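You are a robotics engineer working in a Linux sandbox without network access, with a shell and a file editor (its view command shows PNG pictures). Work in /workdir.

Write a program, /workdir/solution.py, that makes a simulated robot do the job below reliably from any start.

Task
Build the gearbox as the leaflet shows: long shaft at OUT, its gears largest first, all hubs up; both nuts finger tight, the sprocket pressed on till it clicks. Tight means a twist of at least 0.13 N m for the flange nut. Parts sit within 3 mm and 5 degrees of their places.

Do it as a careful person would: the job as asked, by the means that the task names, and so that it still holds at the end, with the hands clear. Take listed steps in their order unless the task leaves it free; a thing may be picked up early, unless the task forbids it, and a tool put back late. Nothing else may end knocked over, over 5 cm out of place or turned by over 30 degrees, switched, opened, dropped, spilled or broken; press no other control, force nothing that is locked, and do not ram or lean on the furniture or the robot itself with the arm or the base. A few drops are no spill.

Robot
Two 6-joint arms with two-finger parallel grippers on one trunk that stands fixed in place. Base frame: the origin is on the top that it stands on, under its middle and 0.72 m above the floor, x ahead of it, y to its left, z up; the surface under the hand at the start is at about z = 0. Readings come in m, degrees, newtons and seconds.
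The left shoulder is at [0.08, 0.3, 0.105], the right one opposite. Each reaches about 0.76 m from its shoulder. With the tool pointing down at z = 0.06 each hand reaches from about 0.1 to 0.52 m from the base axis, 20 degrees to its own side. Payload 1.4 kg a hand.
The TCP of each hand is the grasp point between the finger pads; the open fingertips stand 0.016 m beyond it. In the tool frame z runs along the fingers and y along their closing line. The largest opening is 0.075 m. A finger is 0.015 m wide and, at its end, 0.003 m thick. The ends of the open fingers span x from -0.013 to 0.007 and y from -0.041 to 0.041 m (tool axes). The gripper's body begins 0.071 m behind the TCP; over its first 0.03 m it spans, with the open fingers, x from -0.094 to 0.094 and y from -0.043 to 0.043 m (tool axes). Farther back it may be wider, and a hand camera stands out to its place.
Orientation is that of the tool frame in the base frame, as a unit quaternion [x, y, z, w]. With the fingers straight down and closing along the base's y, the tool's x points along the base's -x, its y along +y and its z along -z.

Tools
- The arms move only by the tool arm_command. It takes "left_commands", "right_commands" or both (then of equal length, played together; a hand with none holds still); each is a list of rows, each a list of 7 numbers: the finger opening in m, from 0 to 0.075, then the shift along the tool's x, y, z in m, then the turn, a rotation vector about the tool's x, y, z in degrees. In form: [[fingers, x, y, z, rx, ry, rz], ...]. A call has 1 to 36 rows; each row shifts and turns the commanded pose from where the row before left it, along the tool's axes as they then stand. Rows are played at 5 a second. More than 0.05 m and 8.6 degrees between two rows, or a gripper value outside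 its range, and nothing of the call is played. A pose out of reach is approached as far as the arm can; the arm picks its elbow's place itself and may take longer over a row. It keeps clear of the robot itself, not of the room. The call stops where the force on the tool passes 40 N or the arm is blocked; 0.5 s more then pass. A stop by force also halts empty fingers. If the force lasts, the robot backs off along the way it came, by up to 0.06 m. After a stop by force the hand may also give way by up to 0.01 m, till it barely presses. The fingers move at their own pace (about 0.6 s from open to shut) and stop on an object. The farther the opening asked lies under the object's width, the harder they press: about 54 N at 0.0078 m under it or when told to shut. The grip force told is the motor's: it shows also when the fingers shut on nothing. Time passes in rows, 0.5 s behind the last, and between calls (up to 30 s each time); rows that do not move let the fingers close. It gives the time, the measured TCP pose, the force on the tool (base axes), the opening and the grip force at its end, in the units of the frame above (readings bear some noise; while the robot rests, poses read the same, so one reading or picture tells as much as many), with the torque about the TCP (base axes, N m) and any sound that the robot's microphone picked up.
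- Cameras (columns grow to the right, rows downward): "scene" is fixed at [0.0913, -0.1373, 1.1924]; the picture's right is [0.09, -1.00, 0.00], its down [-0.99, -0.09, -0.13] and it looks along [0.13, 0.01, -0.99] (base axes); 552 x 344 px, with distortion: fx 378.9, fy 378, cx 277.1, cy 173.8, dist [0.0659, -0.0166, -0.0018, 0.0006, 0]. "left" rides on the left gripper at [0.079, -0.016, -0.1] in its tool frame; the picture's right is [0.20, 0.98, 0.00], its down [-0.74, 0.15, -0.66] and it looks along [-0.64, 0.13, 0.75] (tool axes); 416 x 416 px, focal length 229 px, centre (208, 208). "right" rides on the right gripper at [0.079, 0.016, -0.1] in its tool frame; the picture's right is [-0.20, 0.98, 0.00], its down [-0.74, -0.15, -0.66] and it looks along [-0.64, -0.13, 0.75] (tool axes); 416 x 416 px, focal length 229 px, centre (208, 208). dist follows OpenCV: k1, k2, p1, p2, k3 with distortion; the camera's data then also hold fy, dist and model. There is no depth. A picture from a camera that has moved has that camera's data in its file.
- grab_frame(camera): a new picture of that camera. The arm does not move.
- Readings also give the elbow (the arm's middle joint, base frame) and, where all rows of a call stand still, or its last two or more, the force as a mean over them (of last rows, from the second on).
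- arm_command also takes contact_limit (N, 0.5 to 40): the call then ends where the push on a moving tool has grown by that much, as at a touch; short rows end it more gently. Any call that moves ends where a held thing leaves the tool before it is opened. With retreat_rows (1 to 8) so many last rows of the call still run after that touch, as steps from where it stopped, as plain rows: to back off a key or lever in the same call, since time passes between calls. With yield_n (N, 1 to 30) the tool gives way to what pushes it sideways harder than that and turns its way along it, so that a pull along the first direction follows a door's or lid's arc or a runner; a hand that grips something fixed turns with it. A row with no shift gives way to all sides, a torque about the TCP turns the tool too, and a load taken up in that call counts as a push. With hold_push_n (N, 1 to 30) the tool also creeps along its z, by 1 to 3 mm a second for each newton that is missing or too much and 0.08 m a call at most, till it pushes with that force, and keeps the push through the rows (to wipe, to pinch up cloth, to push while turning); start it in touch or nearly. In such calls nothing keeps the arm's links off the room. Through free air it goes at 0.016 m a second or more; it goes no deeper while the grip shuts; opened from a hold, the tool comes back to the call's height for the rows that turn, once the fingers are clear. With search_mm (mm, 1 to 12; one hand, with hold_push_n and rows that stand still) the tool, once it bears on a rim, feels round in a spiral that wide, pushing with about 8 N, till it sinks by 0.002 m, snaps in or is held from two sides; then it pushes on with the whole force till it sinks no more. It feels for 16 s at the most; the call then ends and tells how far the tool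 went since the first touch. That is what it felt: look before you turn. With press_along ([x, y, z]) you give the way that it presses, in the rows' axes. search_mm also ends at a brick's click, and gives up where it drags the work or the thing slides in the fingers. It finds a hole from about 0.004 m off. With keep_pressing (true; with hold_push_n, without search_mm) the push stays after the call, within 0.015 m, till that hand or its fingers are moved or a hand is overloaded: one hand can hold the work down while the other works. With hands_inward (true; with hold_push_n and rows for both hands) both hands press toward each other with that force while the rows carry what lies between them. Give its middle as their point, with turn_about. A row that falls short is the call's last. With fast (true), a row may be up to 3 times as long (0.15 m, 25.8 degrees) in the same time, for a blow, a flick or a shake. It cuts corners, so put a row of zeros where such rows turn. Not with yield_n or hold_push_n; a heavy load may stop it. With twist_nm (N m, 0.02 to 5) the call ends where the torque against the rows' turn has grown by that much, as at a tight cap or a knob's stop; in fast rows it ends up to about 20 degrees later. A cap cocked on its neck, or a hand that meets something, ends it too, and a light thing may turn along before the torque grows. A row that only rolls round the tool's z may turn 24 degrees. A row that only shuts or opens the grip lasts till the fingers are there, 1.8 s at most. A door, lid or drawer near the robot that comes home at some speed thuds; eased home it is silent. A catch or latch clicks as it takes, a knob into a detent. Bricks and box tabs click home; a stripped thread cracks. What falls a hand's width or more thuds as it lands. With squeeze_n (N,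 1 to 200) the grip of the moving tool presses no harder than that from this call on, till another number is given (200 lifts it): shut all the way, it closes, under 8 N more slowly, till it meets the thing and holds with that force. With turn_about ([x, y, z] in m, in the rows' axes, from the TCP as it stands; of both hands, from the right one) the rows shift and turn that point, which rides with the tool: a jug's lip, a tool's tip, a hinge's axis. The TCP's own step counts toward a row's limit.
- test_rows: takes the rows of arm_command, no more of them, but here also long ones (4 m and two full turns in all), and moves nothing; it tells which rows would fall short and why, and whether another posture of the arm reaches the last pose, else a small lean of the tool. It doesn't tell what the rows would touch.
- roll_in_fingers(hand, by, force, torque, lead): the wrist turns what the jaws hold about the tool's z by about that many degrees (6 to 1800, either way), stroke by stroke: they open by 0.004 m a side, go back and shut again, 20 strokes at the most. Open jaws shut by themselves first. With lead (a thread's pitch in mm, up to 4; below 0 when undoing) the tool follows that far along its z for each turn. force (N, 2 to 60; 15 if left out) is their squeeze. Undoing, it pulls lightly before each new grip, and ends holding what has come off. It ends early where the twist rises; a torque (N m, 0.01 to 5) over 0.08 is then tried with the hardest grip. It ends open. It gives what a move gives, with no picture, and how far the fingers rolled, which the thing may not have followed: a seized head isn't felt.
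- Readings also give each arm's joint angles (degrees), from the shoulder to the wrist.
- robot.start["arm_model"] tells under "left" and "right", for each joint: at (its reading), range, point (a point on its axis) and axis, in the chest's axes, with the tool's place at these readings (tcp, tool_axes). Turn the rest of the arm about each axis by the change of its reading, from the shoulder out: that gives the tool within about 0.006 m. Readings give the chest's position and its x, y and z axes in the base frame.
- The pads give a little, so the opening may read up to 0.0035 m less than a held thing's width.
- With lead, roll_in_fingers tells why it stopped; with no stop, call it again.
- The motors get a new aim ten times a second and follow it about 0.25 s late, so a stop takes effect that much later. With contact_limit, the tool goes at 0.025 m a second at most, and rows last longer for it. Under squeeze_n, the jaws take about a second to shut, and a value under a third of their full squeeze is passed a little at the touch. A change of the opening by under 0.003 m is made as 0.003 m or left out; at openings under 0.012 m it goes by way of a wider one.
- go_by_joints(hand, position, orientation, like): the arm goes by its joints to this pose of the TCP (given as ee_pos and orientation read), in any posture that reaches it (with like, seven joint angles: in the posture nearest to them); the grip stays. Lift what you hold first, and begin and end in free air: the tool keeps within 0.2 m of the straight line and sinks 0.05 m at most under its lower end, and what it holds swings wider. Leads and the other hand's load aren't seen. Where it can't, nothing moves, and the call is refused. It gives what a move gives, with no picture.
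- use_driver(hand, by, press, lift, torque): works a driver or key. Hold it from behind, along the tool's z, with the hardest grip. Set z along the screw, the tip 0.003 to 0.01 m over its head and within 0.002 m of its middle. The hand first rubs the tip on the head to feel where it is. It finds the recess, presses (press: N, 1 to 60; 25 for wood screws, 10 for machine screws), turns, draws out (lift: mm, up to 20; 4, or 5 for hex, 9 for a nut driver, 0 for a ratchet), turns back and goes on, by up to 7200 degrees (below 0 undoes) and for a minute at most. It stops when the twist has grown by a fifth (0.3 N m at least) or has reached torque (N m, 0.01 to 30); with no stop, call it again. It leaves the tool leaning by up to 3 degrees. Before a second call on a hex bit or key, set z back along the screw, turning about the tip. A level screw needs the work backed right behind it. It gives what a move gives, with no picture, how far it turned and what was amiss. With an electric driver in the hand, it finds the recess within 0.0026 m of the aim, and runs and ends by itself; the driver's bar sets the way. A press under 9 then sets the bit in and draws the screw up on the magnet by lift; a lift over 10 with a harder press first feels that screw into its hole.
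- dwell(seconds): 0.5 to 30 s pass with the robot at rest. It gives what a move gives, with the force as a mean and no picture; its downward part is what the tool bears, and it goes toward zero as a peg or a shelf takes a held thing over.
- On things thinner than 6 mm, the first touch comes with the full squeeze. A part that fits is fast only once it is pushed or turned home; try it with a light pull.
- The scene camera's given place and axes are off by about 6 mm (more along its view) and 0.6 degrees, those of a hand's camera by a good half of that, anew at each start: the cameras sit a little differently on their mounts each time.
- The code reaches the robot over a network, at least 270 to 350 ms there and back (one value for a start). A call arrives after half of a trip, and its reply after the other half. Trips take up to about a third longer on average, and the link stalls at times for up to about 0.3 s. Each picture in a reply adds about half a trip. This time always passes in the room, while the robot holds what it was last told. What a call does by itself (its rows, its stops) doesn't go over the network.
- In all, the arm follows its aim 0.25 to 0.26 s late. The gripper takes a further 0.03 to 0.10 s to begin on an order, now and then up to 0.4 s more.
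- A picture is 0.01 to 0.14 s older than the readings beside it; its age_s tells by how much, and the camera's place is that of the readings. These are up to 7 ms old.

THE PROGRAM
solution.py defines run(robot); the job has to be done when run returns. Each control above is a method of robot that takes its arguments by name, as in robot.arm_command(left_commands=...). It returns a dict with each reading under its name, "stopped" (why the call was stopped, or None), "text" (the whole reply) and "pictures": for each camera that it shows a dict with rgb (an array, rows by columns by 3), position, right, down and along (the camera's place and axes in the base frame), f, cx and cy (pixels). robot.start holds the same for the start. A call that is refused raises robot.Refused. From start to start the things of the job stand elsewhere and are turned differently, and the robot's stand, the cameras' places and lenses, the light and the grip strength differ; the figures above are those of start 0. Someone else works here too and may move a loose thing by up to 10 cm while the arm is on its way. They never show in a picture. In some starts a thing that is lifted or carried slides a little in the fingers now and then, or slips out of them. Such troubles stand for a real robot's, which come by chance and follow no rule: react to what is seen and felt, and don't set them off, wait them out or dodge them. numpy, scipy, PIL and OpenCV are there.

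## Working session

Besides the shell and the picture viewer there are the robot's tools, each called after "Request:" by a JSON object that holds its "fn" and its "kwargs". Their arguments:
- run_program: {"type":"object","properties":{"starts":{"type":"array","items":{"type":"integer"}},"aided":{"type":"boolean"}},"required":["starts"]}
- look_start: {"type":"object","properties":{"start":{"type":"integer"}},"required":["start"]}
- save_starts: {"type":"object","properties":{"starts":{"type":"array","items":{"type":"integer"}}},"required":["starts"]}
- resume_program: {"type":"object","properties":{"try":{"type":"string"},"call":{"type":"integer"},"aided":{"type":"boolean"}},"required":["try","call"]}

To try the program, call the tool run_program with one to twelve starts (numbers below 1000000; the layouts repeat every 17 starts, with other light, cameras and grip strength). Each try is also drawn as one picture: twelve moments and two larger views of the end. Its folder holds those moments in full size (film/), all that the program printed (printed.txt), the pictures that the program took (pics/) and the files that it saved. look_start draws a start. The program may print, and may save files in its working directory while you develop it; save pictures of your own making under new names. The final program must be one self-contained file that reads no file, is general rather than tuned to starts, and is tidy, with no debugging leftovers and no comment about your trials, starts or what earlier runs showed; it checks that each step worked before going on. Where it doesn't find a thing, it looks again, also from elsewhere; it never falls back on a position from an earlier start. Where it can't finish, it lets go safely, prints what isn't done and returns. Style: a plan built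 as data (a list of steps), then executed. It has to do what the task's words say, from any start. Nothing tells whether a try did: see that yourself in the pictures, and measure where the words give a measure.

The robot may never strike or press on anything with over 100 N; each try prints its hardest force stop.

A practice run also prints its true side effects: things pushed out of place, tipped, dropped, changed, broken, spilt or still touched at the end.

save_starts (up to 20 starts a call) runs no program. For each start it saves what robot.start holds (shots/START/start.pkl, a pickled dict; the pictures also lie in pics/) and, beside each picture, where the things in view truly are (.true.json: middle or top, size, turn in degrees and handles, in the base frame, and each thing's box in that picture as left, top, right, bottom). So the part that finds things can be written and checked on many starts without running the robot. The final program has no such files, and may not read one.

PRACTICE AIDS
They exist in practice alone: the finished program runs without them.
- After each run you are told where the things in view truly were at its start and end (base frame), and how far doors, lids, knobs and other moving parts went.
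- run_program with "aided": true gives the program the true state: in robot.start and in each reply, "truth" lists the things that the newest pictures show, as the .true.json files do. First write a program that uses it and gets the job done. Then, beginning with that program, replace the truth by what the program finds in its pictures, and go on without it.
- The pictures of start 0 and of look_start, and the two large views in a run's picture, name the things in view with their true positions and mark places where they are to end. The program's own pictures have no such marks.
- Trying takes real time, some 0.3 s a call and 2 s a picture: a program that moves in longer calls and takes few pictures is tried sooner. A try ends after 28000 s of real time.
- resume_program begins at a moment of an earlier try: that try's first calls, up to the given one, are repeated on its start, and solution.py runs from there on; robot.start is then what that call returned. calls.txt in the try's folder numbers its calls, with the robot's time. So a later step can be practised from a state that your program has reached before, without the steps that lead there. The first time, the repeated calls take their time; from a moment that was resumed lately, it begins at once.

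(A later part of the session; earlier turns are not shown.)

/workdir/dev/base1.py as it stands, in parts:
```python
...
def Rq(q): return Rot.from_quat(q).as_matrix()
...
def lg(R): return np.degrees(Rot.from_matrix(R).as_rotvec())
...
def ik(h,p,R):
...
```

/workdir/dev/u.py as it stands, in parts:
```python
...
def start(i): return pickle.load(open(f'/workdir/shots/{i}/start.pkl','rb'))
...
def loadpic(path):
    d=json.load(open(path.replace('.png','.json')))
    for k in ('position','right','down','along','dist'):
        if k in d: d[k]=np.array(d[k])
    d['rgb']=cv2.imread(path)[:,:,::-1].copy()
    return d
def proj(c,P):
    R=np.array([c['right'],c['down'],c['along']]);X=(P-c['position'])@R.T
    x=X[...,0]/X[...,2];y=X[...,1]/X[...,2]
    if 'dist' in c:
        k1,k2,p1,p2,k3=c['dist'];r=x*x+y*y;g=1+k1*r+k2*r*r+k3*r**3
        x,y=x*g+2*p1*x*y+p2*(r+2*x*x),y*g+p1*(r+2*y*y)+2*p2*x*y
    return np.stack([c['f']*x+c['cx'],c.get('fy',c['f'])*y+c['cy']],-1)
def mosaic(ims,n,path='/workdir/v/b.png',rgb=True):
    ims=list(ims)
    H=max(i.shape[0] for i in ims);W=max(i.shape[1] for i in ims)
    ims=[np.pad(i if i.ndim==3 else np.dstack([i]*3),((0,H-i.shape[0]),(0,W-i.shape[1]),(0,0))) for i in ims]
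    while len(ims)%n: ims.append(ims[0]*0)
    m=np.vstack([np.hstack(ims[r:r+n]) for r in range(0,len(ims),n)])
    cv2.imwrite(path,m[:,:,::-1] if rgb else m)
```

View /workdir/v/b.png

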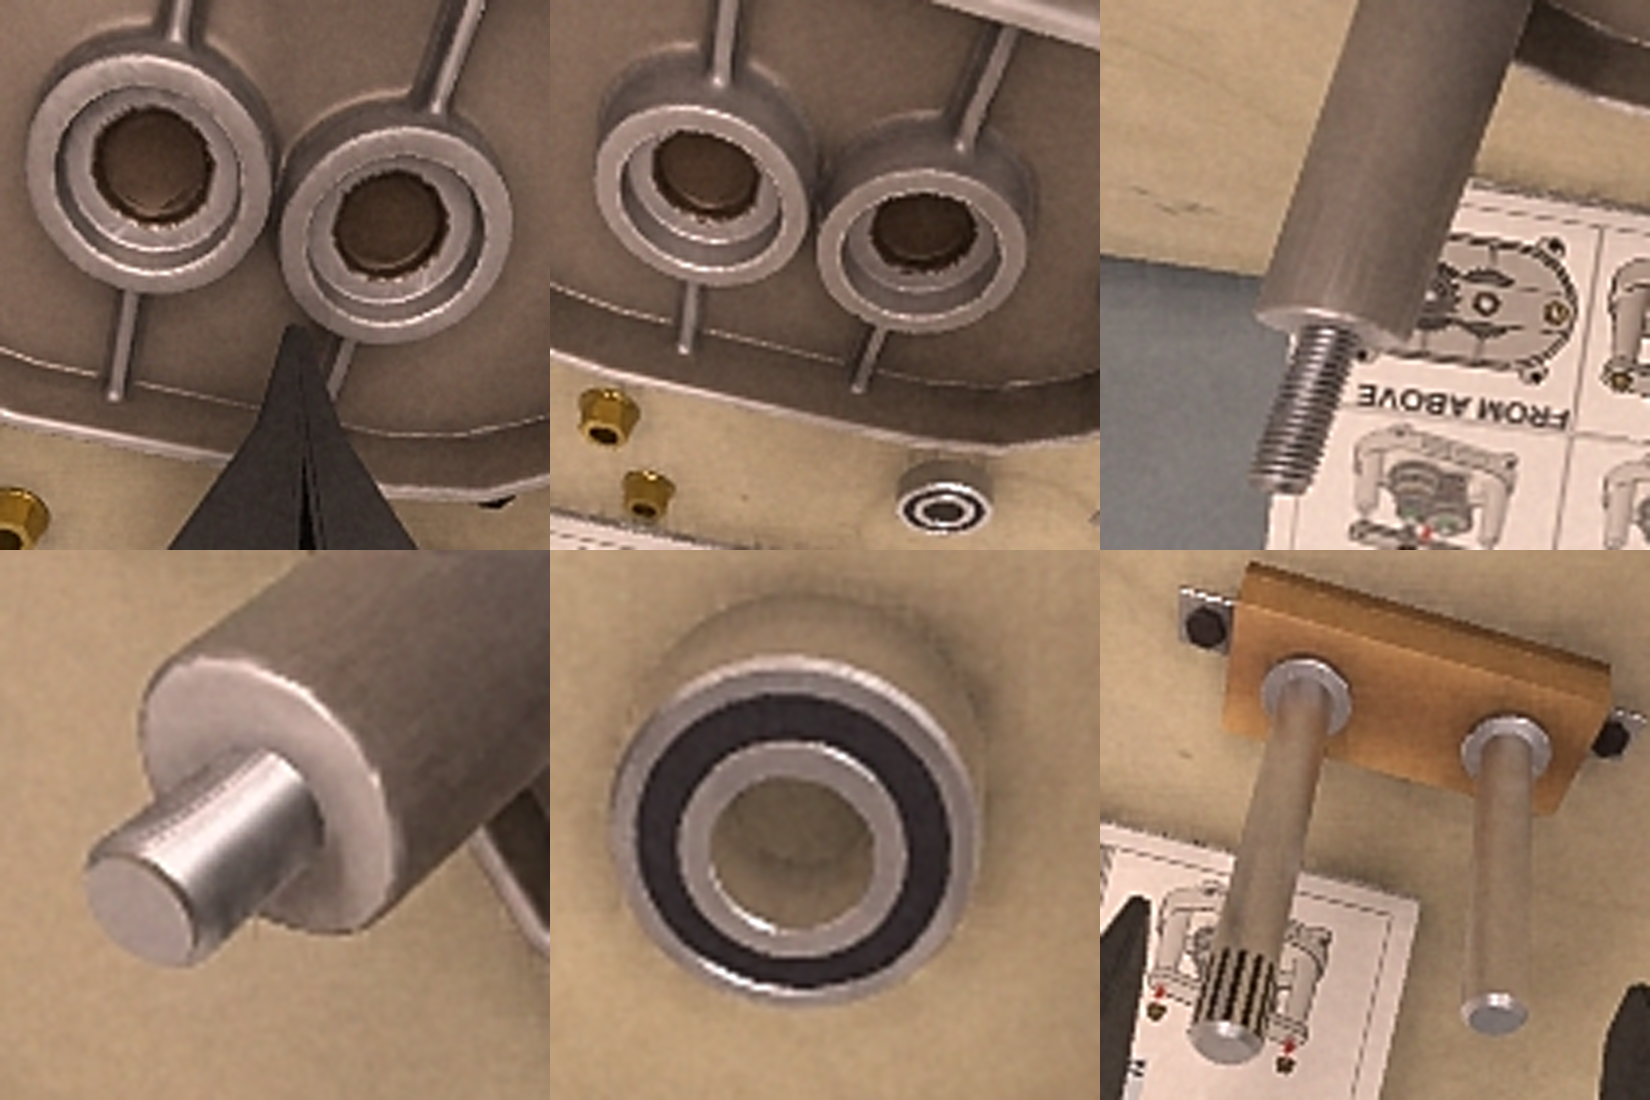

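```bash
cd /workdir; cat > dev/meas.py <<'EOF'
import sys;sys.path.insert(0,'dev')
from u import *
from scipy.optimize import minimize
from scipy.ndimage import map_coordinates
from scipy.spatial.transform import Rotation as Rot
B=pickle.load(open('dev/ba_005_start8_left.pkl','rb'))
P=[]
for f,R,C,n in zip(B['fs'],B['R'],B['C'],B['n']):
    if n<30: continue
    c=loadpic(f);c.update(position=C,right=R[:,0],down=R[:,1],along=R[:,2],name=f[-12:-9]);a=c['rgb'].astype(np.float32)
    c['L']=np.log(cv2.GaussianBlur(a,(0,0),.6)+10);c['g']=c['L'].mean(2);c['green']=c['L'][...,1]-c['L'][...,0];c['blue']=c['L'][...,2]-c['L'][...,0];P.append(c)
A=np.linspace(0,2*np.pi,48,endpoint=False);U=np.c_[np.cos(A),np.sin(A),0*A]
def score(v,ch,sg,h):
    s=0
    for c in P:
        X=v[:3]+v[3]*U
        if ((X-c['position'])@c['along']).min()<0.03: continue
        a=proj(c,X);t=np.roll(a,-1,0)-np.roll(a,1,0);n=np.c_[t[:,1],-t[:,0]];n/=np.linalg.norm(n,axis=1)[:,None];n*=np.sign(((a-a.mean(0))*n).sum())
        g=lambda q:map_coordinates(c[ch],[q[:,1]-.5,q[:,0]-.5],order=1,mode='nearest')
        ok=(a>2).all(1)&(a<414).all(1)
        s+=(np.tanh(sg*(g(a-h*n)-g(a+h*n))/0.5)*ok).sum()
    return -s
def fit(v,ch='g',sg=1,hs=(2.5,1.2,.7),sz=3):
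    v=np.array(v,float)
    for h in hs:
        v=minimize(lambda v:score(v/1e3,ch,sg,h),v,method='Nelder-Mead',options=dict(initial_simplex=np.vstack([v,v+np.diag([sz,sz,sz,sz/5])*h/2]),xatol=.02,fatol=.05)).x
    return v,-score(v/1e3,ch,sg,h)
def gauge(s,R,t):
    for c in P:
        c['position']=s*R@c['position']+t
        for k in('right','down','along'):c[k]=R@c[k]
def ortho(z,x0,x1,y0,y1,res=0.0005):
    x,y=np.meshgrid(np.arange(x1,x0,-res),np.arange(y1,y0,-res),indexing='ij');X=np.dstack([x,y,0*x+z]);S=[]
    for c in P:
        m=proj(c,X).astype(np.float32)-.5;im=cv2.remap(c['rgb'],m[...,0],m[...,1],cv2.INTER_LINEAR).astype(np.float32)
        im[(m<0).any(2)|(m>415).any(2)|(m[...,1]>330)|((X-c['position'])@c['along']<.02)]=np.nan;S.append(im)
    return np.nan_to_num(np.nanmedian(S,0)).astype(np.uint8)
if __name__=='__main__':
    T=np.array([[404,345,11],[516,235,11],[306,308,19],[379,14,19],[390,-68,19],[510.5,332,134],[510.5,388,112]])
    import itertools
    def coarse(t,r,ch,sg):
        g=[np.r_[t+d,r] for d in itertools.product(range(-12,13,4),range(-12,13,4),range(-16,17,4))]
        return min(g,key=lambda v:score(v/1e3,ch,sg,3))
    V=[]
    for t,(r,ch,sg) in zip(T,[(15,'g',-1),(15,'g',-1),(13,'green',1),(13,'green',1),(13,'blue',1)]):
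        v=fit(coarse(t,r,ch,sg),ch,sg);print(t,v);V.append(v[0][:3])
    pickle.dump(V,open('dev/V.pkl','wb'))
EOF
time python3 dev/meas.py 2>&1 | grep -v Warn
```

```text
[404. 345.  11.] (array([416.8379, 347.1478,  17.0093,  14.8914]), np.float32(588.09033))
[516. 235.  11.] (array([527.6571, 233.661 ,  20.3636,  14.9157]), np.float32(675.8511))
[306. 308.  19.] (array([316.9646, 313.1617,  11.4599,  13.8963]), np.float32(121.05786))
[379.  14.  19.] (array([382.4491,  14.1171,  16.2012,  13.7593]), np.float32(200.39789))
[390. -68.  19.] (array([390.3729, -61.9014,   9.2491,   8.6869]), np.float32(51.86398))
real	0m13.301s
user	0m13.111s
sys	0m0.190s
```

```bash
cd /workdir; cat > dev/m2.py <<'EOF'
import sys;sys.path.insert(0,'dev')
from meas import *
import warnings;warnings.simplefilter('ignore')
ims=[]
for z in (0.015,0.03,0.045,0.11,0.125,0.14):
    im=ortho(z,0.29,0.59,-0.02,0.42,0.0008);cv2.putText(im,str(z),(3,20),0,.6,(255,255,0));ims.append(im)
mosaic(ims,3)
EOF
python3 dev/m2.py
```

```text
(no output)
```

View /workdir/v/b.png

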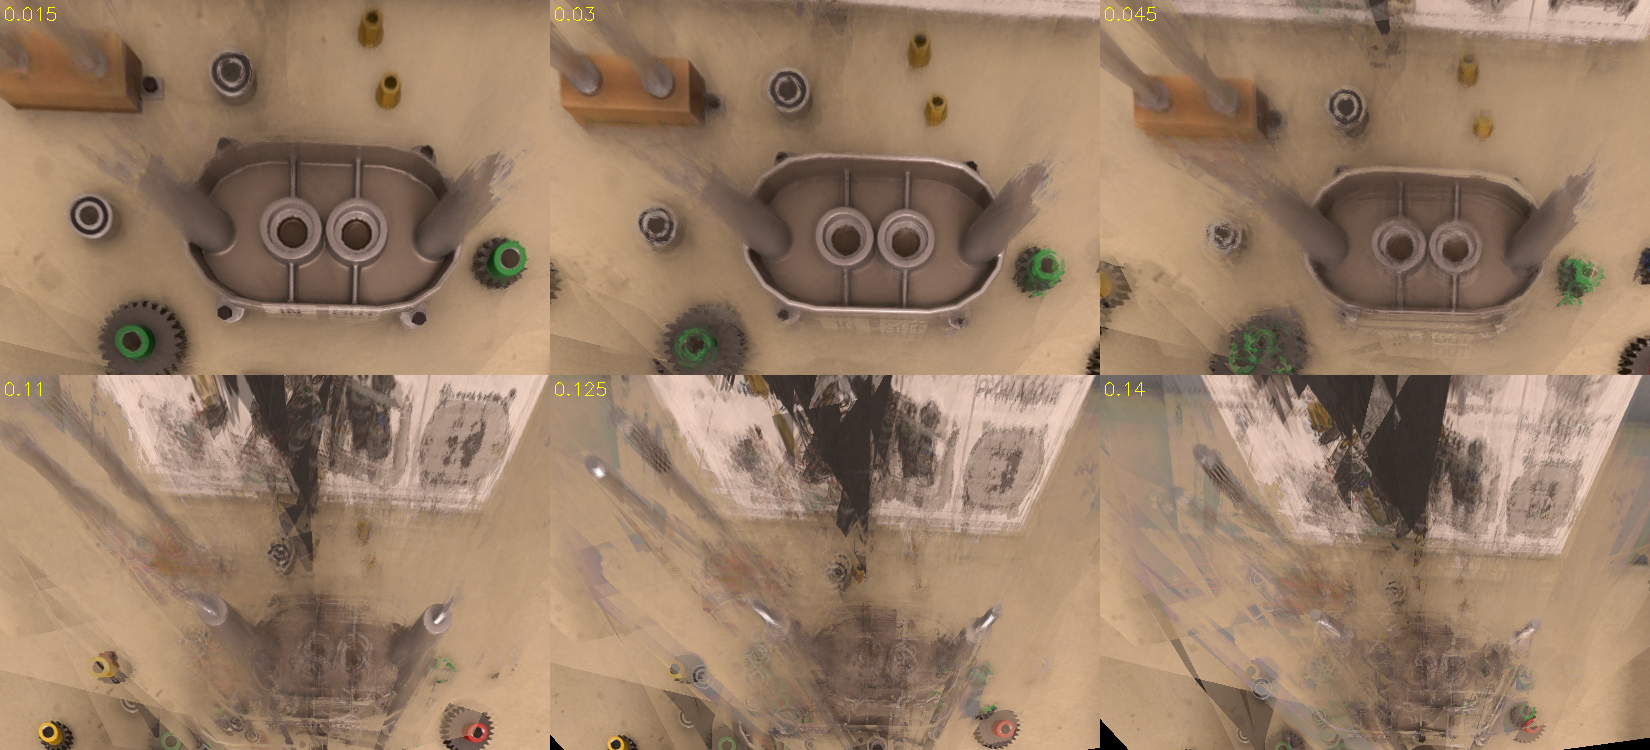

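```bash
cd /workdir; cat > dev/m2.py <<'EOF'
import sys;sys.path.insert(0,'dev')
from meas import *
import warnings;warnings.simplefilter('ignore')
T=np.array([[404,345,11],[516,235,11],[306,308,19],[379,14,19],[510.5,332,134],[510.5,388,112]])
V=np.array(pickle.load(open('dev/V.pkl','rb')))[:4]
def sim(V,T):
    a=V-V.mean(0);b=T-T.mean(0);R=Rot.align_vectors(b,a)[0].as_matrix();s=np.linalg.norm(b)/np.linalg.norm(a);t=T.mean(0)-s*R@V.mean(0)
    print(s,np.degrees(Rot.from_matrix(R).as_rotvec()),t,(s*V@R.T+t-T).round(1).tolist());gauge(s,R,t/1e3)
sim(V,T[:4])
V=[]
for t,(r,ch,sg) in zip(T,[(15,'g',-1),(15,'g',-1),(13.8,'green',1),(13.8,'green',1),(6.5,'blue',1),(6.5,'blue',1)]):
    v=fit(np.r_[t,r],ch,sg,hs=(1.5,.8));print(t,v);V.append(v[0][:3])
sim(np.array(V),T)
pickle.dump([{k:c[k] for k in('position','right','down','along','name')} for c in P],open('dev/gauged.pkl','wb'))
ims=[]
for z in (0.008,0.014,0.022,0.031,0.101,0.128):
    im=ortho(z,0.315,0.475,0.04,0.28,0.0003);cv2.putText(im,str(z),(3,20),0,.6,(255,255,0));ims.append(im)
mosaic(ims,2)
EOF
python3 dev/m2.py
```

```text
0.9897430108292359 [-0.7351  4.7506  1.5397] [  0.8525 -10.0187  35.3461] [[-0.2, -0.5, 2.9], [0.5, 0.2, -1.6], [-0.2, 0.2, -2.0], [-0.1, 0.1, 0.8]]
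[404. 345.  11.] (array([403.6842, 344.5176,  13.8753,  14.4212]), np.float32(623.0051))
[516. 235.  11.] (array([516.2133, 235.2064,   9.5502,  14.2504]), np.float32(715.22955))
[306. 308.  19.] (array([306.1389, 308.2491,  17.6311,  14.1877]), np.float32(137.00891))
[379.  14.  19.] (array([378.971 ,  13.9567,  19.3209,  13.4739]), np.float32(240.68045))
[510.5 332.  134. ] (array([507.1764, 331.1479, 132.2642,   6.0838]), np.float32(84.53512))
[510.5 388.  112. ] (array([510.9204, 385.222 , 110.4227,   6.3873]), np.float32(117.036804))
1.0058705692641445 [-0.0447 -0.0488  0.0274] [-1.9107 -1.2168  0.0302] [[-0.0, 0.5, 3.1], [1.2, 0.6, -1.1], [-0.1, 1.0, -1.2], [0.3, -1.0, 0.8], [-2.5, 0.2, -0.8], [1.2, -1.4, -0.8]]
```

View /workdir/v/b.png

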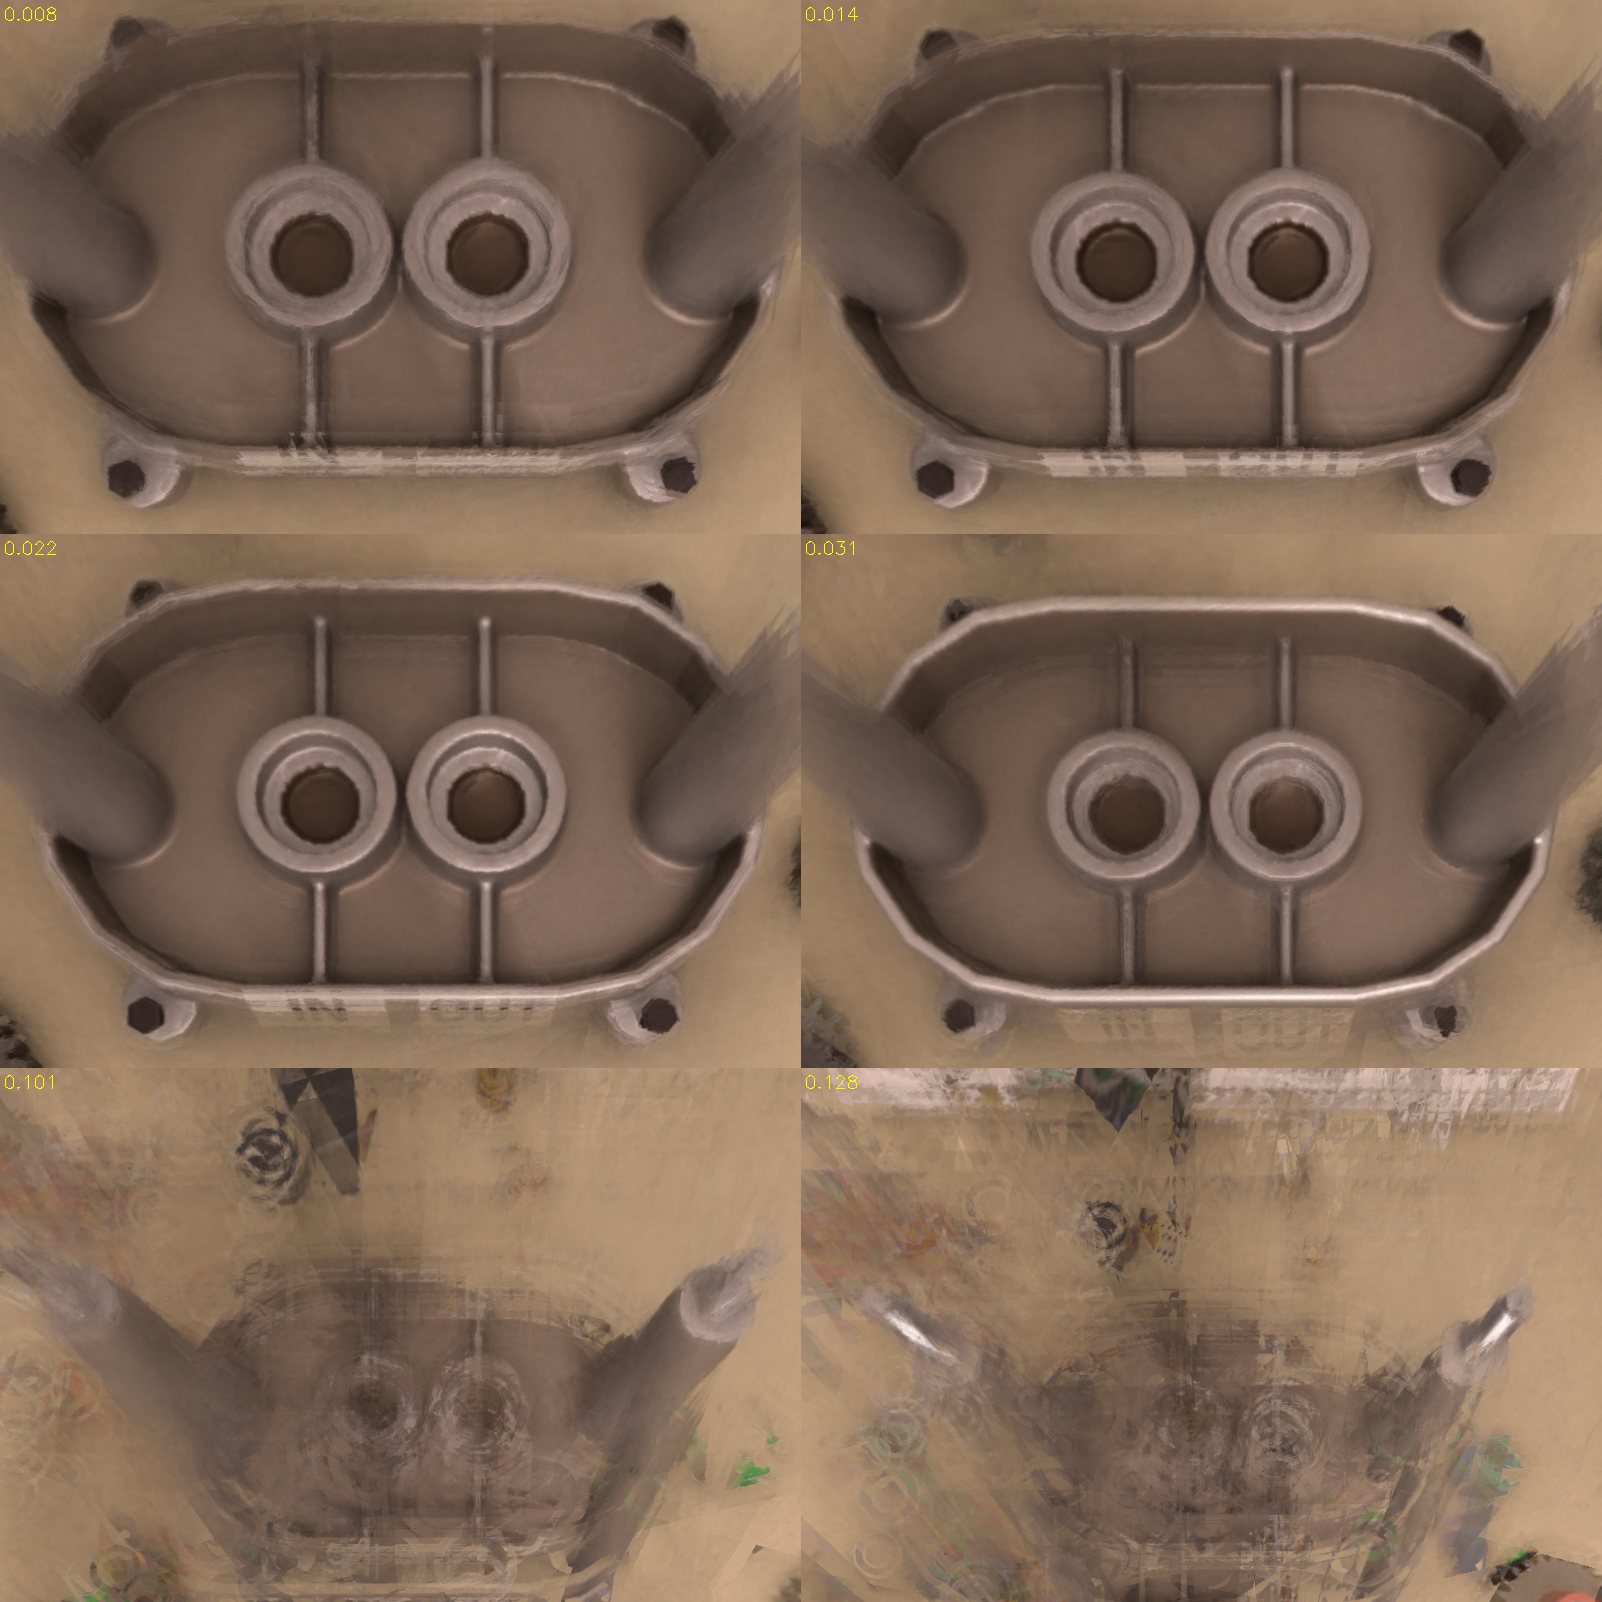

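```bash
cd /workdir; cat > dev/m3.py <<'EOF'
import sys;sys.path.insert(0,'dev')
from u import *
from base1 import *
G=pickle.load(open('dev/gauged.pkl','rb'))
s=start(8);c=s['pictures']['left'];Rt=Rq(s['left_orientation']);M=Rt.T@np.array([c['right'],c['down'],c['along']]).T;m=Rt.T@(c['position']-s['left_ee_pos'])
print(M,m)
for g in G:
    c=loadpic(f"runs/005_start8/pics/{g['name']}_left.png")
    def tool(c):
        R=Rot.from_matrix(np.array([c['right'],c['down'],c['along']]).T@M.T).as_matrix();return c['position']-R@m,R
    p,R=tool(c);pt,Rt=tool(g);q=ik('left',p,R);qt=ik('left',pt,Rt)
    print(g['name'],p.round(3),q.round(0),'dp',((pt-p)*1e3).round(1),'dR',lg(Rt@R.T).round(1),'dq',None if qt is None else (qt-q).round(1))
for i in range(6):
  for h in ('left','right'):
    s=start(i);c=s['pictures'][h];Rt=Rq(s[h+'_orientation']);print(h,Rt.T@(c['position']-s[h+'_ee_pos']),Rt.T@c['along'],Rt.T@c['right'],c['f'],c['cx'],c['cy'])
EOF
python3 dev/m3.py
```

```text
[[ 0.2027 -0.7381 -0.6434]
 [ 0.9792  0.152   0.134 ]
 [-0.0011 -0.6573  0.7536]] [ 0.0784 -0.0172 -0.0996]
002 [0.307 0.297 0.119] [ -0.   4.  12. -16.  -0.   0.] dp [-2.1 -7.3  8.6] dR [-1.8  5.1  2.9] dq [ 0.1  4.1 -5.4  6.3 -1.9  2.8]
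007 [0.362 0.222 0.173] [-15.  11. -10. -10.  -0.  -5.] dp [-1.6  0.4  1.9] dR [-0.9  5.6  2.3] dq None
010 [0.399 0.16  0.169] [-21.  24. -25.  -8.   3.  21.] dp [1.  0.9 0.7] dR [-0.4  5.8  2.3] dq None
014 [0.436 0.157 0.17 ] [-21.  29. -33.  -9.   5.  20.] dp [ 0.6 -0.9 -1.7] dR [-0.6  6.   1.8] dq None
018 [0.424 0.104 0.172] [-28.  30. -36. -10.   0.  -1.] dp [-0.9  4.9 -2.9] dR [0.4 6.1 2.1] dq None
022 [0.421 0.217 0.167] [-13.  20. -20. -11.   9.  41.] dp [ 3.  -3.2 -1.2] dR [-1.3  5.4  1.9] dq None
025 [0.4   0.162 0.218] [-24.  13. -21. -14.  10.  23.] dp [ 1.9  0.6 -4.2] dR [-0.5  5.9  1.7] dq [ 1.5  6.1 -8.1  7.3 -2.6  1.1]
029 [0.36  0.158 0.173] [-24.  15. -15.  -9.   4.  23.] dp [0.5 0.7 1.7] dR [-0.1  5.7  2.2] dq None
033 [0.401 0.132 0.169] [-27.  28. -31.  -4.  -6. -32.] dp [-3.   7.5 -1.8] dR [0.5 5.8 2.3] dq None
036 [0.408 0.157 0.168] [-21.  26. -29.  -6.   3.  20.] dp [ 0.2 -0.8  0.3] dR [-0.3  5.9  2. ] dq None
040 [0.412 0.163 0.112] [-19.  34. -26.  -8.   0.  20.] dp [ 0.2 -0.7  2.7] dR [-0.2  5.5  2.4] dq None
044 [0.41  0.161 0.067] [-19.  34. -16. -17.  -0.  20.] dp [-0.7  0.1  2.8] dR [-0.2  5.7  2.5] dq [ 1.1  5.5 -8.2  8.1 -2.1  1.3]
047 [0.4  0.16 0.07] [-22.  32. -15. -18.  -1.  -2.] dp [-3.   3.7  2.1] dR [0.1 5.6 2.7] dq [ 1.4  4.5 -6.5  7.2 -2.   1.2]
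051 [0.398 0.159 0.07 ] [-18.  29.  -9. -20.  -0.  42.] dp [ 1.9 -0.2  2.9] dR [-0.3  5.6  2.4] dq [ 1.1  5.4 -7.9  7.7 -2.   1.2]
054 [0.373 0.161 0.082] [-20.  34. -17.  -8.  -3.  20.] dp [1.6 0.6 6.2] dR [0.5 5.1 3.2] dq None
058 [0.328 0.16  0.078] [-26.   8.  15. -32.   3.  26.] dp [-2.2  2.8  2.6] dR [0.1 5.8 2.4] dq [ 1.7  4.  -4.9  6.3 -2.3  0.9]
062 [0.33  0.16  0.101] [-32.  -8.  29. -47.  15.  28.] dp [-1.5  3.8 -4.5] dR [0.  5.9 1.4] dq [ 2.2  3.9 -3.9  5.1 -3.1  0.4]
065 [0.359 0.158 0.151] [-30.  -8.  20. -44.  17.  26.] dp [-0.1  0.9 -6.9] dR [-0.2  5.8  0.7] dq [ 1.8  4.2 -4.2  5.  -3.2  0.6]
069 [0.391 0.212 0.168] [-18.  -6.  14. -42.  10.  15.] dp [ 0.3 -1.3 -6.3] dR [-1.1  5.8  0.7] dq [ 1.2  4.7 -5.   5.6 -2.7  1. ]
072 [0.391 0.108 0.17 ] [-35.   5.   2. -37.  19.  30.] dp [ 2.1  3.8 -8.4] dR [0.2 5.8 1.1] dq [ 2.1  4.5 -5.   5.6 -3.1  0.6]
080 [0.461 0.36  0.16 ] [  9.  21. -19. -23.  -3.  -8.] dp [ 0.4 -7.2 -4.9] dR [-3.   4.3  1.4] dq [-0.1  4.8 -6.2  6.  -1.7  2.1]
091 [0.487 0.363 0.171] [  9.  17. -14. -34.  -5.  -8.] dp [-0.3 -5.5 -8.3] dR [-3.1  4.3  1.3] dq [ 0.1  4.2 -5.1  5.4 -1.4  2.2]
094 [0.5   0.359 0.17 ] [  8.  27. -28. -23.  -4.  -8.] dp [-0.  -4.8 -7.6] dR [-3.1  4.1  1.4] dq [ 0.3  4.9 -6.6  6.  -1.9  2. ]
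left [ 0.0797 -0.0172 -0.0998] [-0.6427  0.1326  0.7545] [0.2026 0.9793 0.0005] 229.1 208.0 208.0
right [ 0.0794  0.0163 -0.1015] [-0.6427 -0.1343  0.7543] [-0.2034  0.9791  0.001 ] 229.1 208.0 208.0
left [ 0.0795 -0.017  -0.0996] [-0.6436  0.1331  0.7538] [ 0.2019  0.9794 -0.0007] 229.1 208.0 208.0
right [ 0.0794  0.0161 -0.1013] [-0.6422 -0.1349  0.7546] [-0.2042  0.9789  0.0011] 229.1 208.0 208.0
left [ 0.0796 -0.0163 -0.0995] [-0.6439  0.1341  0.7532] [ 0.203   0.9792 -0.0008] 229.1 208.0 208.0
right [ 0.0789  0.0169 -0.1007] [-0.6424 -0.1323  0.7549] [-0.2016  0.9795  0.0001] 229.1 208.0 208.0
left [ 0.0783 -0.0162 -0.0997] [-0.644   0.1334  0.7533] [ 0.202   0.9793 -0.0008] 229.1 208.0 208.0
right [ 0.0786  0.0165 -0.1008] [-0.643  -0.1349  0.7539] [-0.2048  0.9788  0.0006] 229.1 208.0 208.0
left [ 0.0783 -0.0157 -0.0998] [-0.6427  0.1318  0.7547] [0.2013 0.9796 0.0003] 229.1 208.0 208.0
right [ 0.0793  0.0164 -0.1003] [-0.6432 -0.1332  0.7541] [-0.2038  0.979  -0.001 ] 229.1 208.0 208.0
left [ 0.0793 -0.0177 -0.0999] [-0.6426  0.134   0.7545] [ 0.2029  0.9792 -0.001 ] 229.1 208.0 208.0
right [ 0.0796  0.0161 -0.1009] [-0.6428 -0.1338  0.7542] [-0.2026  0.9793  0.0011] 229.1 208.0 208.0
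```

```bash
cd /workdir; cat > dev/hfit.py <<'EOF'
import sys;sys.path.insert(0,'dev')
from u import *
from scipy.spatial.transform import Rotation as Rot
from scipy.optimize import least_squares
import scipy.sparse as sp
G=pickle.load(open('dev/gauged.pkl','rb'));P=[]
for g in G:
    c=loadpic(f"runs/005_start8/pics/{g['name']}_left.png");c.update(g)
    a=np.log(cv2.GaussianBlur(c['rgb'].astype(np.float32),(0,0),.7)+12)
    c['I']=np.dstack([a.mean(2),a[...,0]-a[...,1],a[...,2]-a[...,:2].mean(2)]).astype(np.float32)
    c['R']=np.array([c['right'],c['down'],c['along']]).T;c['C']=c['position']*1e3;P.append(c)
par=dict(hx=395,hy=159.5,yaw=0,sy=25,so=23.7,sz=25,si=18,hr=11.5,hz=15,rz=32,rx0=58.8,ry0=49,rx1=53,ry1=71,rx2=42.6,ry2=88,rx3=26.7,ry3=100,rx4=13,ry4=103.5,py=90,pz=106,pr=11,pb=15,tz=133,tr=4.5,ts=5,bx=62.5,by=77,bz=16,br=5.3,ribz=18,bo=14.5,bi=10.5,ho=13.7,k1=0,df=0)
T=np.array([[404,345,11],[516,235,11],[306,308,19],[379,14,19]],float)
for i,t in enumerate(T): par[f'x{i}']=t[0];par[f'y{i}']=t[1]
names=list(par);x0=np.array([par[k] for k in names],float)
LUM,DARK,ANY,RIDGE,GREEN,GREY=range(6)
def model(p,C):
    E=[];ca,sa=np.cos(np.radians(p['yaw'])),np.sin(np.radians(p['yaw']));Rh=np.array([[ca,-sa,0],[sa,ca,0],[0,0,1]]);o=np.array([p['hx'],p['hy'],0]);Ch=(C-o)@Rh
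    def circ(c,r,n,k,tag,loc=True):
        a=np.arange(n)*2*np.pi/n;N=np.c_[np.cos(a),np.sin(a),0*a];Tn=np.c_[-N[:,1],N[:,0],0*a];X=np.array(c)+r*N
        E.append((X@Rh.T+o,Tn@Rh.T,N@Rh.T,k,tag) if loc else (X,Tn,N,k,tag))
    def line(a,b,n,N,k,tag):
        t=((np.arange(n)+.5)/n)[:,None];a=np.array(a);b=np.array(b);d=(b-a)/np.linalg.norm(b-a)
        E.append(((a+t*(b-a))@Rh.T+o,np.tile(d@Rh.T,(n,1)),np.tile(np.array(N)@Rh.T,(n,1)),k,tag))
    def cone(y,r0,z0,r1,z1,n,k,tag):
        d=Ch[:2]-[0,y];D=np.linalg.norm(d);rc=r0+(r1-r0)*(Ch[2]-z0)/(z1-z0)
        for s in(1,-1):
            a=np.arctan2(d[1],d[0])+s*np.arccos(np.clip(rc/D,-1,1));N=np.array([np.cos(a),np.sin(a),0])
            line(N*r0+[0,y,z0],N*r1+[0,y,z1],n,N,k,tag)
    for s in(1,-1):
        circ([0,s*p['sy'],p['sz']],p['so'],48,LUM,'so');circ([0,s*p['sy'],p['sz']],p['si'],36,DARK,'si');circ([0,s*p['sy'],p['hz']],p['hr'],24,DARK,'hr')
        circ([0,s*p['py'],p['pz']],p['pr'],28,GREY,'pr');circ([0,s*p['py'],p['tz']],p['tr'],16,ANY,'tr')
        cone(s*p['py'],p['pb'],40,p['pr'],p['pz'],24,DARK,'post');cone(s*p['py'],p['ts'],p['pz']+3,p['ts'],p['tz']-2,8,ANY,'stud')
        circ([-p['bx'],s*p['by'],p['bz']],p['br'],12,DARK,'bolt')
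        for u in(1,-1):
            line([u*28,s*p['sy'],p['ribz']],[u*48,s*p['sy'],p['ribz']],8,[0,1,0],RIDGE,'rib')
            V=[[u*p['rx0'],0,p['rz']]]+[[u*p[f'rx{i}'],s*p[f'ry{i}'],p['rz']] for i in range(5)]
            for a,b,n in zip(V,V[1:],(14,8,7,6,4)): line(a,b,n,[u,s,0],RIDGE,'rim')
    for i in range(4):
        c=[p[f'x{i}'],p[f'y{i}'],T[i,2]]
        if i<2: circ(c,p['bo'],24,DARK,'bo',0);circ(c,p['bi'],20,LUM,'bi',0)
        else: circ(c,p['ho'],24,GREEN,'ho',0)
    return [np.vstack([e[i] for e in E]) for i in range(3)]+[np.concatenate([[e[3]]*len(e[0]) for e in E]),np.concatenate([[e[4]]*len(e[0]) for e in E])]
def pj(X,R,C,p):
    Y=(X-C)@R;x=Y[:,:2]/np.maximum(Y[:,2:],5);return (229.1+p['df'])*x*(1+p['k1']*.01*np.minimum((x*x).sum(1,keepdims=True),2))+208
def hidden(X,C,cyl):
    h=np.zeros(len(X),bool);d=C-X
    for x,y,r,z1 in cyl:
        t1=np.clip((z1-X[:,2])/d[:,2],0,1);t=np.clip((([x,y]-X[:,:2])*d[:,:2]).sum(1)/(d[:,:2]**2).sum(1),0,t1)
        h|=(t1>0.003)&(np.linalg.norm(X[:,:2]+t[:,None]*d[:,:2]-[x,y],axis=1)<r)
    return h
def measure(c,p,S):
    X,Tn,N,k,tag=model(p,c['C']);u=pj(X,c['R'],c['C'],p);t=pj(X+Tn,c['R'],c['C'],p)-u;t/=np.linalg.norm(t,axis=1)[:,None]+1e-9
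    n=np.c_[t[:,1],-t[:,0]];n*=np.sign(((pj(X+N,c['R'],c['C'],p)-u)*n).sum(1))[:,None]
    s=np.arange(-S-2,S+2.1,.5);q=(u[:,None]+s[None,:,None]*n[:,None]-.5)
    pr=sum(cv2.remap(c['I'],(q+a*t[:,None]).astype(np.float32),None,cv2.INTER_LINEAR) for a in(-1,0,1))/3
    d=pr[:,3:-5]-pr[:,5:-3];ridge=pr[:,4:-4,0]-np.maximum(pr[:,:-8,0],pr[:,8:,0])*.0-(pr[:,:-8,0]+pr[:,8:,0])/2
    r=np.choose(k[:,None],[d[...,0],-d[...,0],np.linalg.norm(d*[1,1,2],axis=2),ridge,-d[...,1],d[...,0]*.7+d[...,2]*1.5]);s=s[4:-4]
    j=np.argmax((r*np.exp(-.5*(s/S)**2))[:,1:-1],1)+1;i=np.arange(len(j));a,b,e=r[i,j-1],r[i,j],r[i,j+1]
    ok=(b>=a)&(b>=e)&(b>.035)&(u>4).all(1)&(u<412).all(1)&~((u[:,1]>170)&(abs(u[:,0]-217)<(u[:,1]-170)*.6+6))&(u[:,1]<330)
    post=np.isin(tag,['post','pr','stud','tr'])
    ok&=post|~hidden(X,c['C'],[(p['hx'],p['hy']+s_*90,17,135) for s_ in(1,-1)])
    ok&=(tag!='pr')|~hidden(X,c['C'],[(p['hx'],p['hy']+s_*90,6,135) for s_ in(1,-1)])
    v=c['C']-X;facing=(N*v).sum(1)/np.linalg.norm(v,axis=1)
    ok&=~(np.isin(tag,['ho','bolt','si'])&(facing>0.05))&~((tag=='hr')&(facing>.2))
    off=s[j]+.25*(a-e)/np.minimum(a-2*b+e,-1e-6)
    return np.flatnonzero(ok),(u+off[:,None]*n)[ok],n[ok],np.minimum(b[ok]/.12,1),tag[ok]
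x=x0.copy();sig=np.array([.35 if k[0] in 'xy' and k!='yaw' else (.01 if k in sys.argv[1:] else 5) for k in names])
for it,S in enumerate([4,4,3,3,2.5,2.5,2,2,2,2,2,2]):
    p=dict(zip(names,x));H=np.zeros((len(x)+6*len(P),)*2);g=np.zeros(len(H));allr=[];tags=[]
    for ci,c in enumerate(P):
        idx,uv,n,w,tag=measure(c,p,S);c['m']=uv
        def res(xx,d=np.zeros(6)):
            pp=dict(zip(names,xx));return((pj(model(pp,c['C'])[0][idx],Rot.from_rotvec(d[:3]/200).as_matrix()@c['R'],c['C']+d[3:],pp)-uv)*n).sum(1)
        r=res(x);J=np.array([(res(x+.01*e)-r)/.01 for e in np.eye(len(x))]+[(res(x,.01*e)-r)/.01 for e in np.eye(6)]).T
        w=w/(1+(r/(S/4))**2)/.7**2;ii=np.r_[np.arange(len(x)),len(x)+6*ci+np.arange(6)]
        H[np.ix_(ii,ii)]+=J.T@(J*w[:,None]);g[ii]+=J.T@(w*r);allr.append(r);tags.append(tag)
    H+=np.diag(np.r_[1/sig**2,np.full(6*len(P),.05)]);g[:len(x)]+=(x-x0)/sig**2
    d=-np.linalg.solve(H,g);x=x+d[:len(x)]
    for c,e in zip(P,d[len(x):].reshape(-1,6)): c['R']=Rot.from_rotvec(e[:3]/200).as_matrix()@c['R'];c['C']=c['C']+e[3:]
allr=np.concatenate(allr);tags=np.concatenate(tags)
print({k:round(float(v),2) for k,v in zip(names,x)});print({str(t):(int((tags==t).sum()),round(float(np.median(abs(allr[tags==t]))),2)) for t in set(tags)})
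pickle.dump([dict(name=c['name'],position=c['C']/1e3,right=c['R'][:,0],down=c['R'][:,1],along=c['R'][:,2]) for c in P],open('dev/gauged2.pkl','wb'))
ims=[]
for c in [P[i] for i in (1,3,10,16)]:
    im=cv2.resize(c['rgb'][:280],None,fx=2,fy=2,interpolation=cv2.INTER_CUBIC)
    for u in pj(model(p,c['C'])[0],c['R'],c['C'],p): cv2.circle(im,(int(u[0]*2),int(u[1]*2)),1,(0,255,255),-1)
    ims.append(im)
mosaic(ims,2)
EOF
time python3 dev/hfit.py;python3 dev/hfit.py k1 df
```

```text
{'hx': 394.36, 'hy': 159.94, 'yaw': 0.14, 'sy': 24.89, 'so': 23.23, 'sz': 24.92, 'si': 17.74, 'hr': 11.7, 'hz': 16.65, 'rz': 29.23, 'rx0': 59.01, 'ry0': 44.93, 'rx1': 54.39, 'ry1': 68.38, 'rx2': 41.19, 'ry2': 87.37, 'rx3': 20.49, 'ry3': 99.7, 'rx4': 12.66, 'ry4': 100.6, 'py': 89.4, 'pz': 108.0, 'pr': 10.43, 'pb': 13.14, 'tz': 129.8, 'tr': 2.67, 'ts': 2.49, 'bx': 63.45, 'by': 78.2, 'bz': 16.41, 'br': 4.96, 'ribz': 18.11, 'bo': 14.24, 'bi': 10.99, 'ho': 13.23, 'k1': 0.48, 'df': 1.47, 'x0': 404.03, 'y0': 344.82, 'x1': 515.74, 'y1': 235.1, 'x2': 306.13, 'y2': 308.28, 'x3': 379.11, 'y3': 13.8}
{'so': (1547, 0.15), 'post': (619, 0.16), 'rib': (441, 0.12), 'stud': (222, 0.38), 'tr': (214, 0.52), 'bolt': (121, 0.16), 'rim': (1653, 0.16), 'bo': (592, 0.09), 'pr': (329, 0.55), 'ho': (161, 0.16), 'bi': (500, 0.09), 'hr': (579, 0.15), 'si': (740, 0.15)}
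{'hx': 394.53, 'hy': 160.01, 'yaw': 0.12, 'sy': 24.87, 'so': 23.21, 'sz': 24.84, 'si': 17.74, 'hr': 11.69, 'hz': 16.55, 'rz': 29.18, 'rx0': 58.95, 'ry0': 44.97, 'rx1': 54.31, 'ry1': 68.44, 'rx2': 41.07, 'ry2': 87.39, 'rx3': 20.49, 'ry3': 99.53, 'rx4': 12.59, 'ry4': 100.6, 'py': 89.45, 'pz': 107.37, 'pr': 10.28, 'pb': 13.06, 'tz': 129.45, 'tr': 2.68, 'ts': 2.74, 'bx': 63.51, 'by': 78.11, 'bz': 16.42, 'br': 4.96, 'ribz': 18.0, 'bo': 14.27, 'bi': 11.01, 'ho': 13.28, 'k1': 0.0, 'df': -0.0, 'x0': 403.97, 'y0': 344.86, 'x1': 515.93, 'y1': 235.17, 'x2': 306.14, 'y2': 308.11, 'x3': 378.98, 'y3': 13.85}
{'post': (636, 0.17), 'tr': (216, 0.47), 'so': (1546, 0.16), 'rim': (1640, 0.15), 'bolt': (125, 0.24), 'stud': (245, 0.43), 'hr': (579, 0.15), 'bo': (591, 0.1), 'ho': (157, 0.13), 'bi': (502, 0.1), 'rib': (427, 0.1), 'si': (742, 0.15), 'pr': (275, 0.6)}
real	0m33.287s
user	0m55.988s
sys	0m0.192s
```

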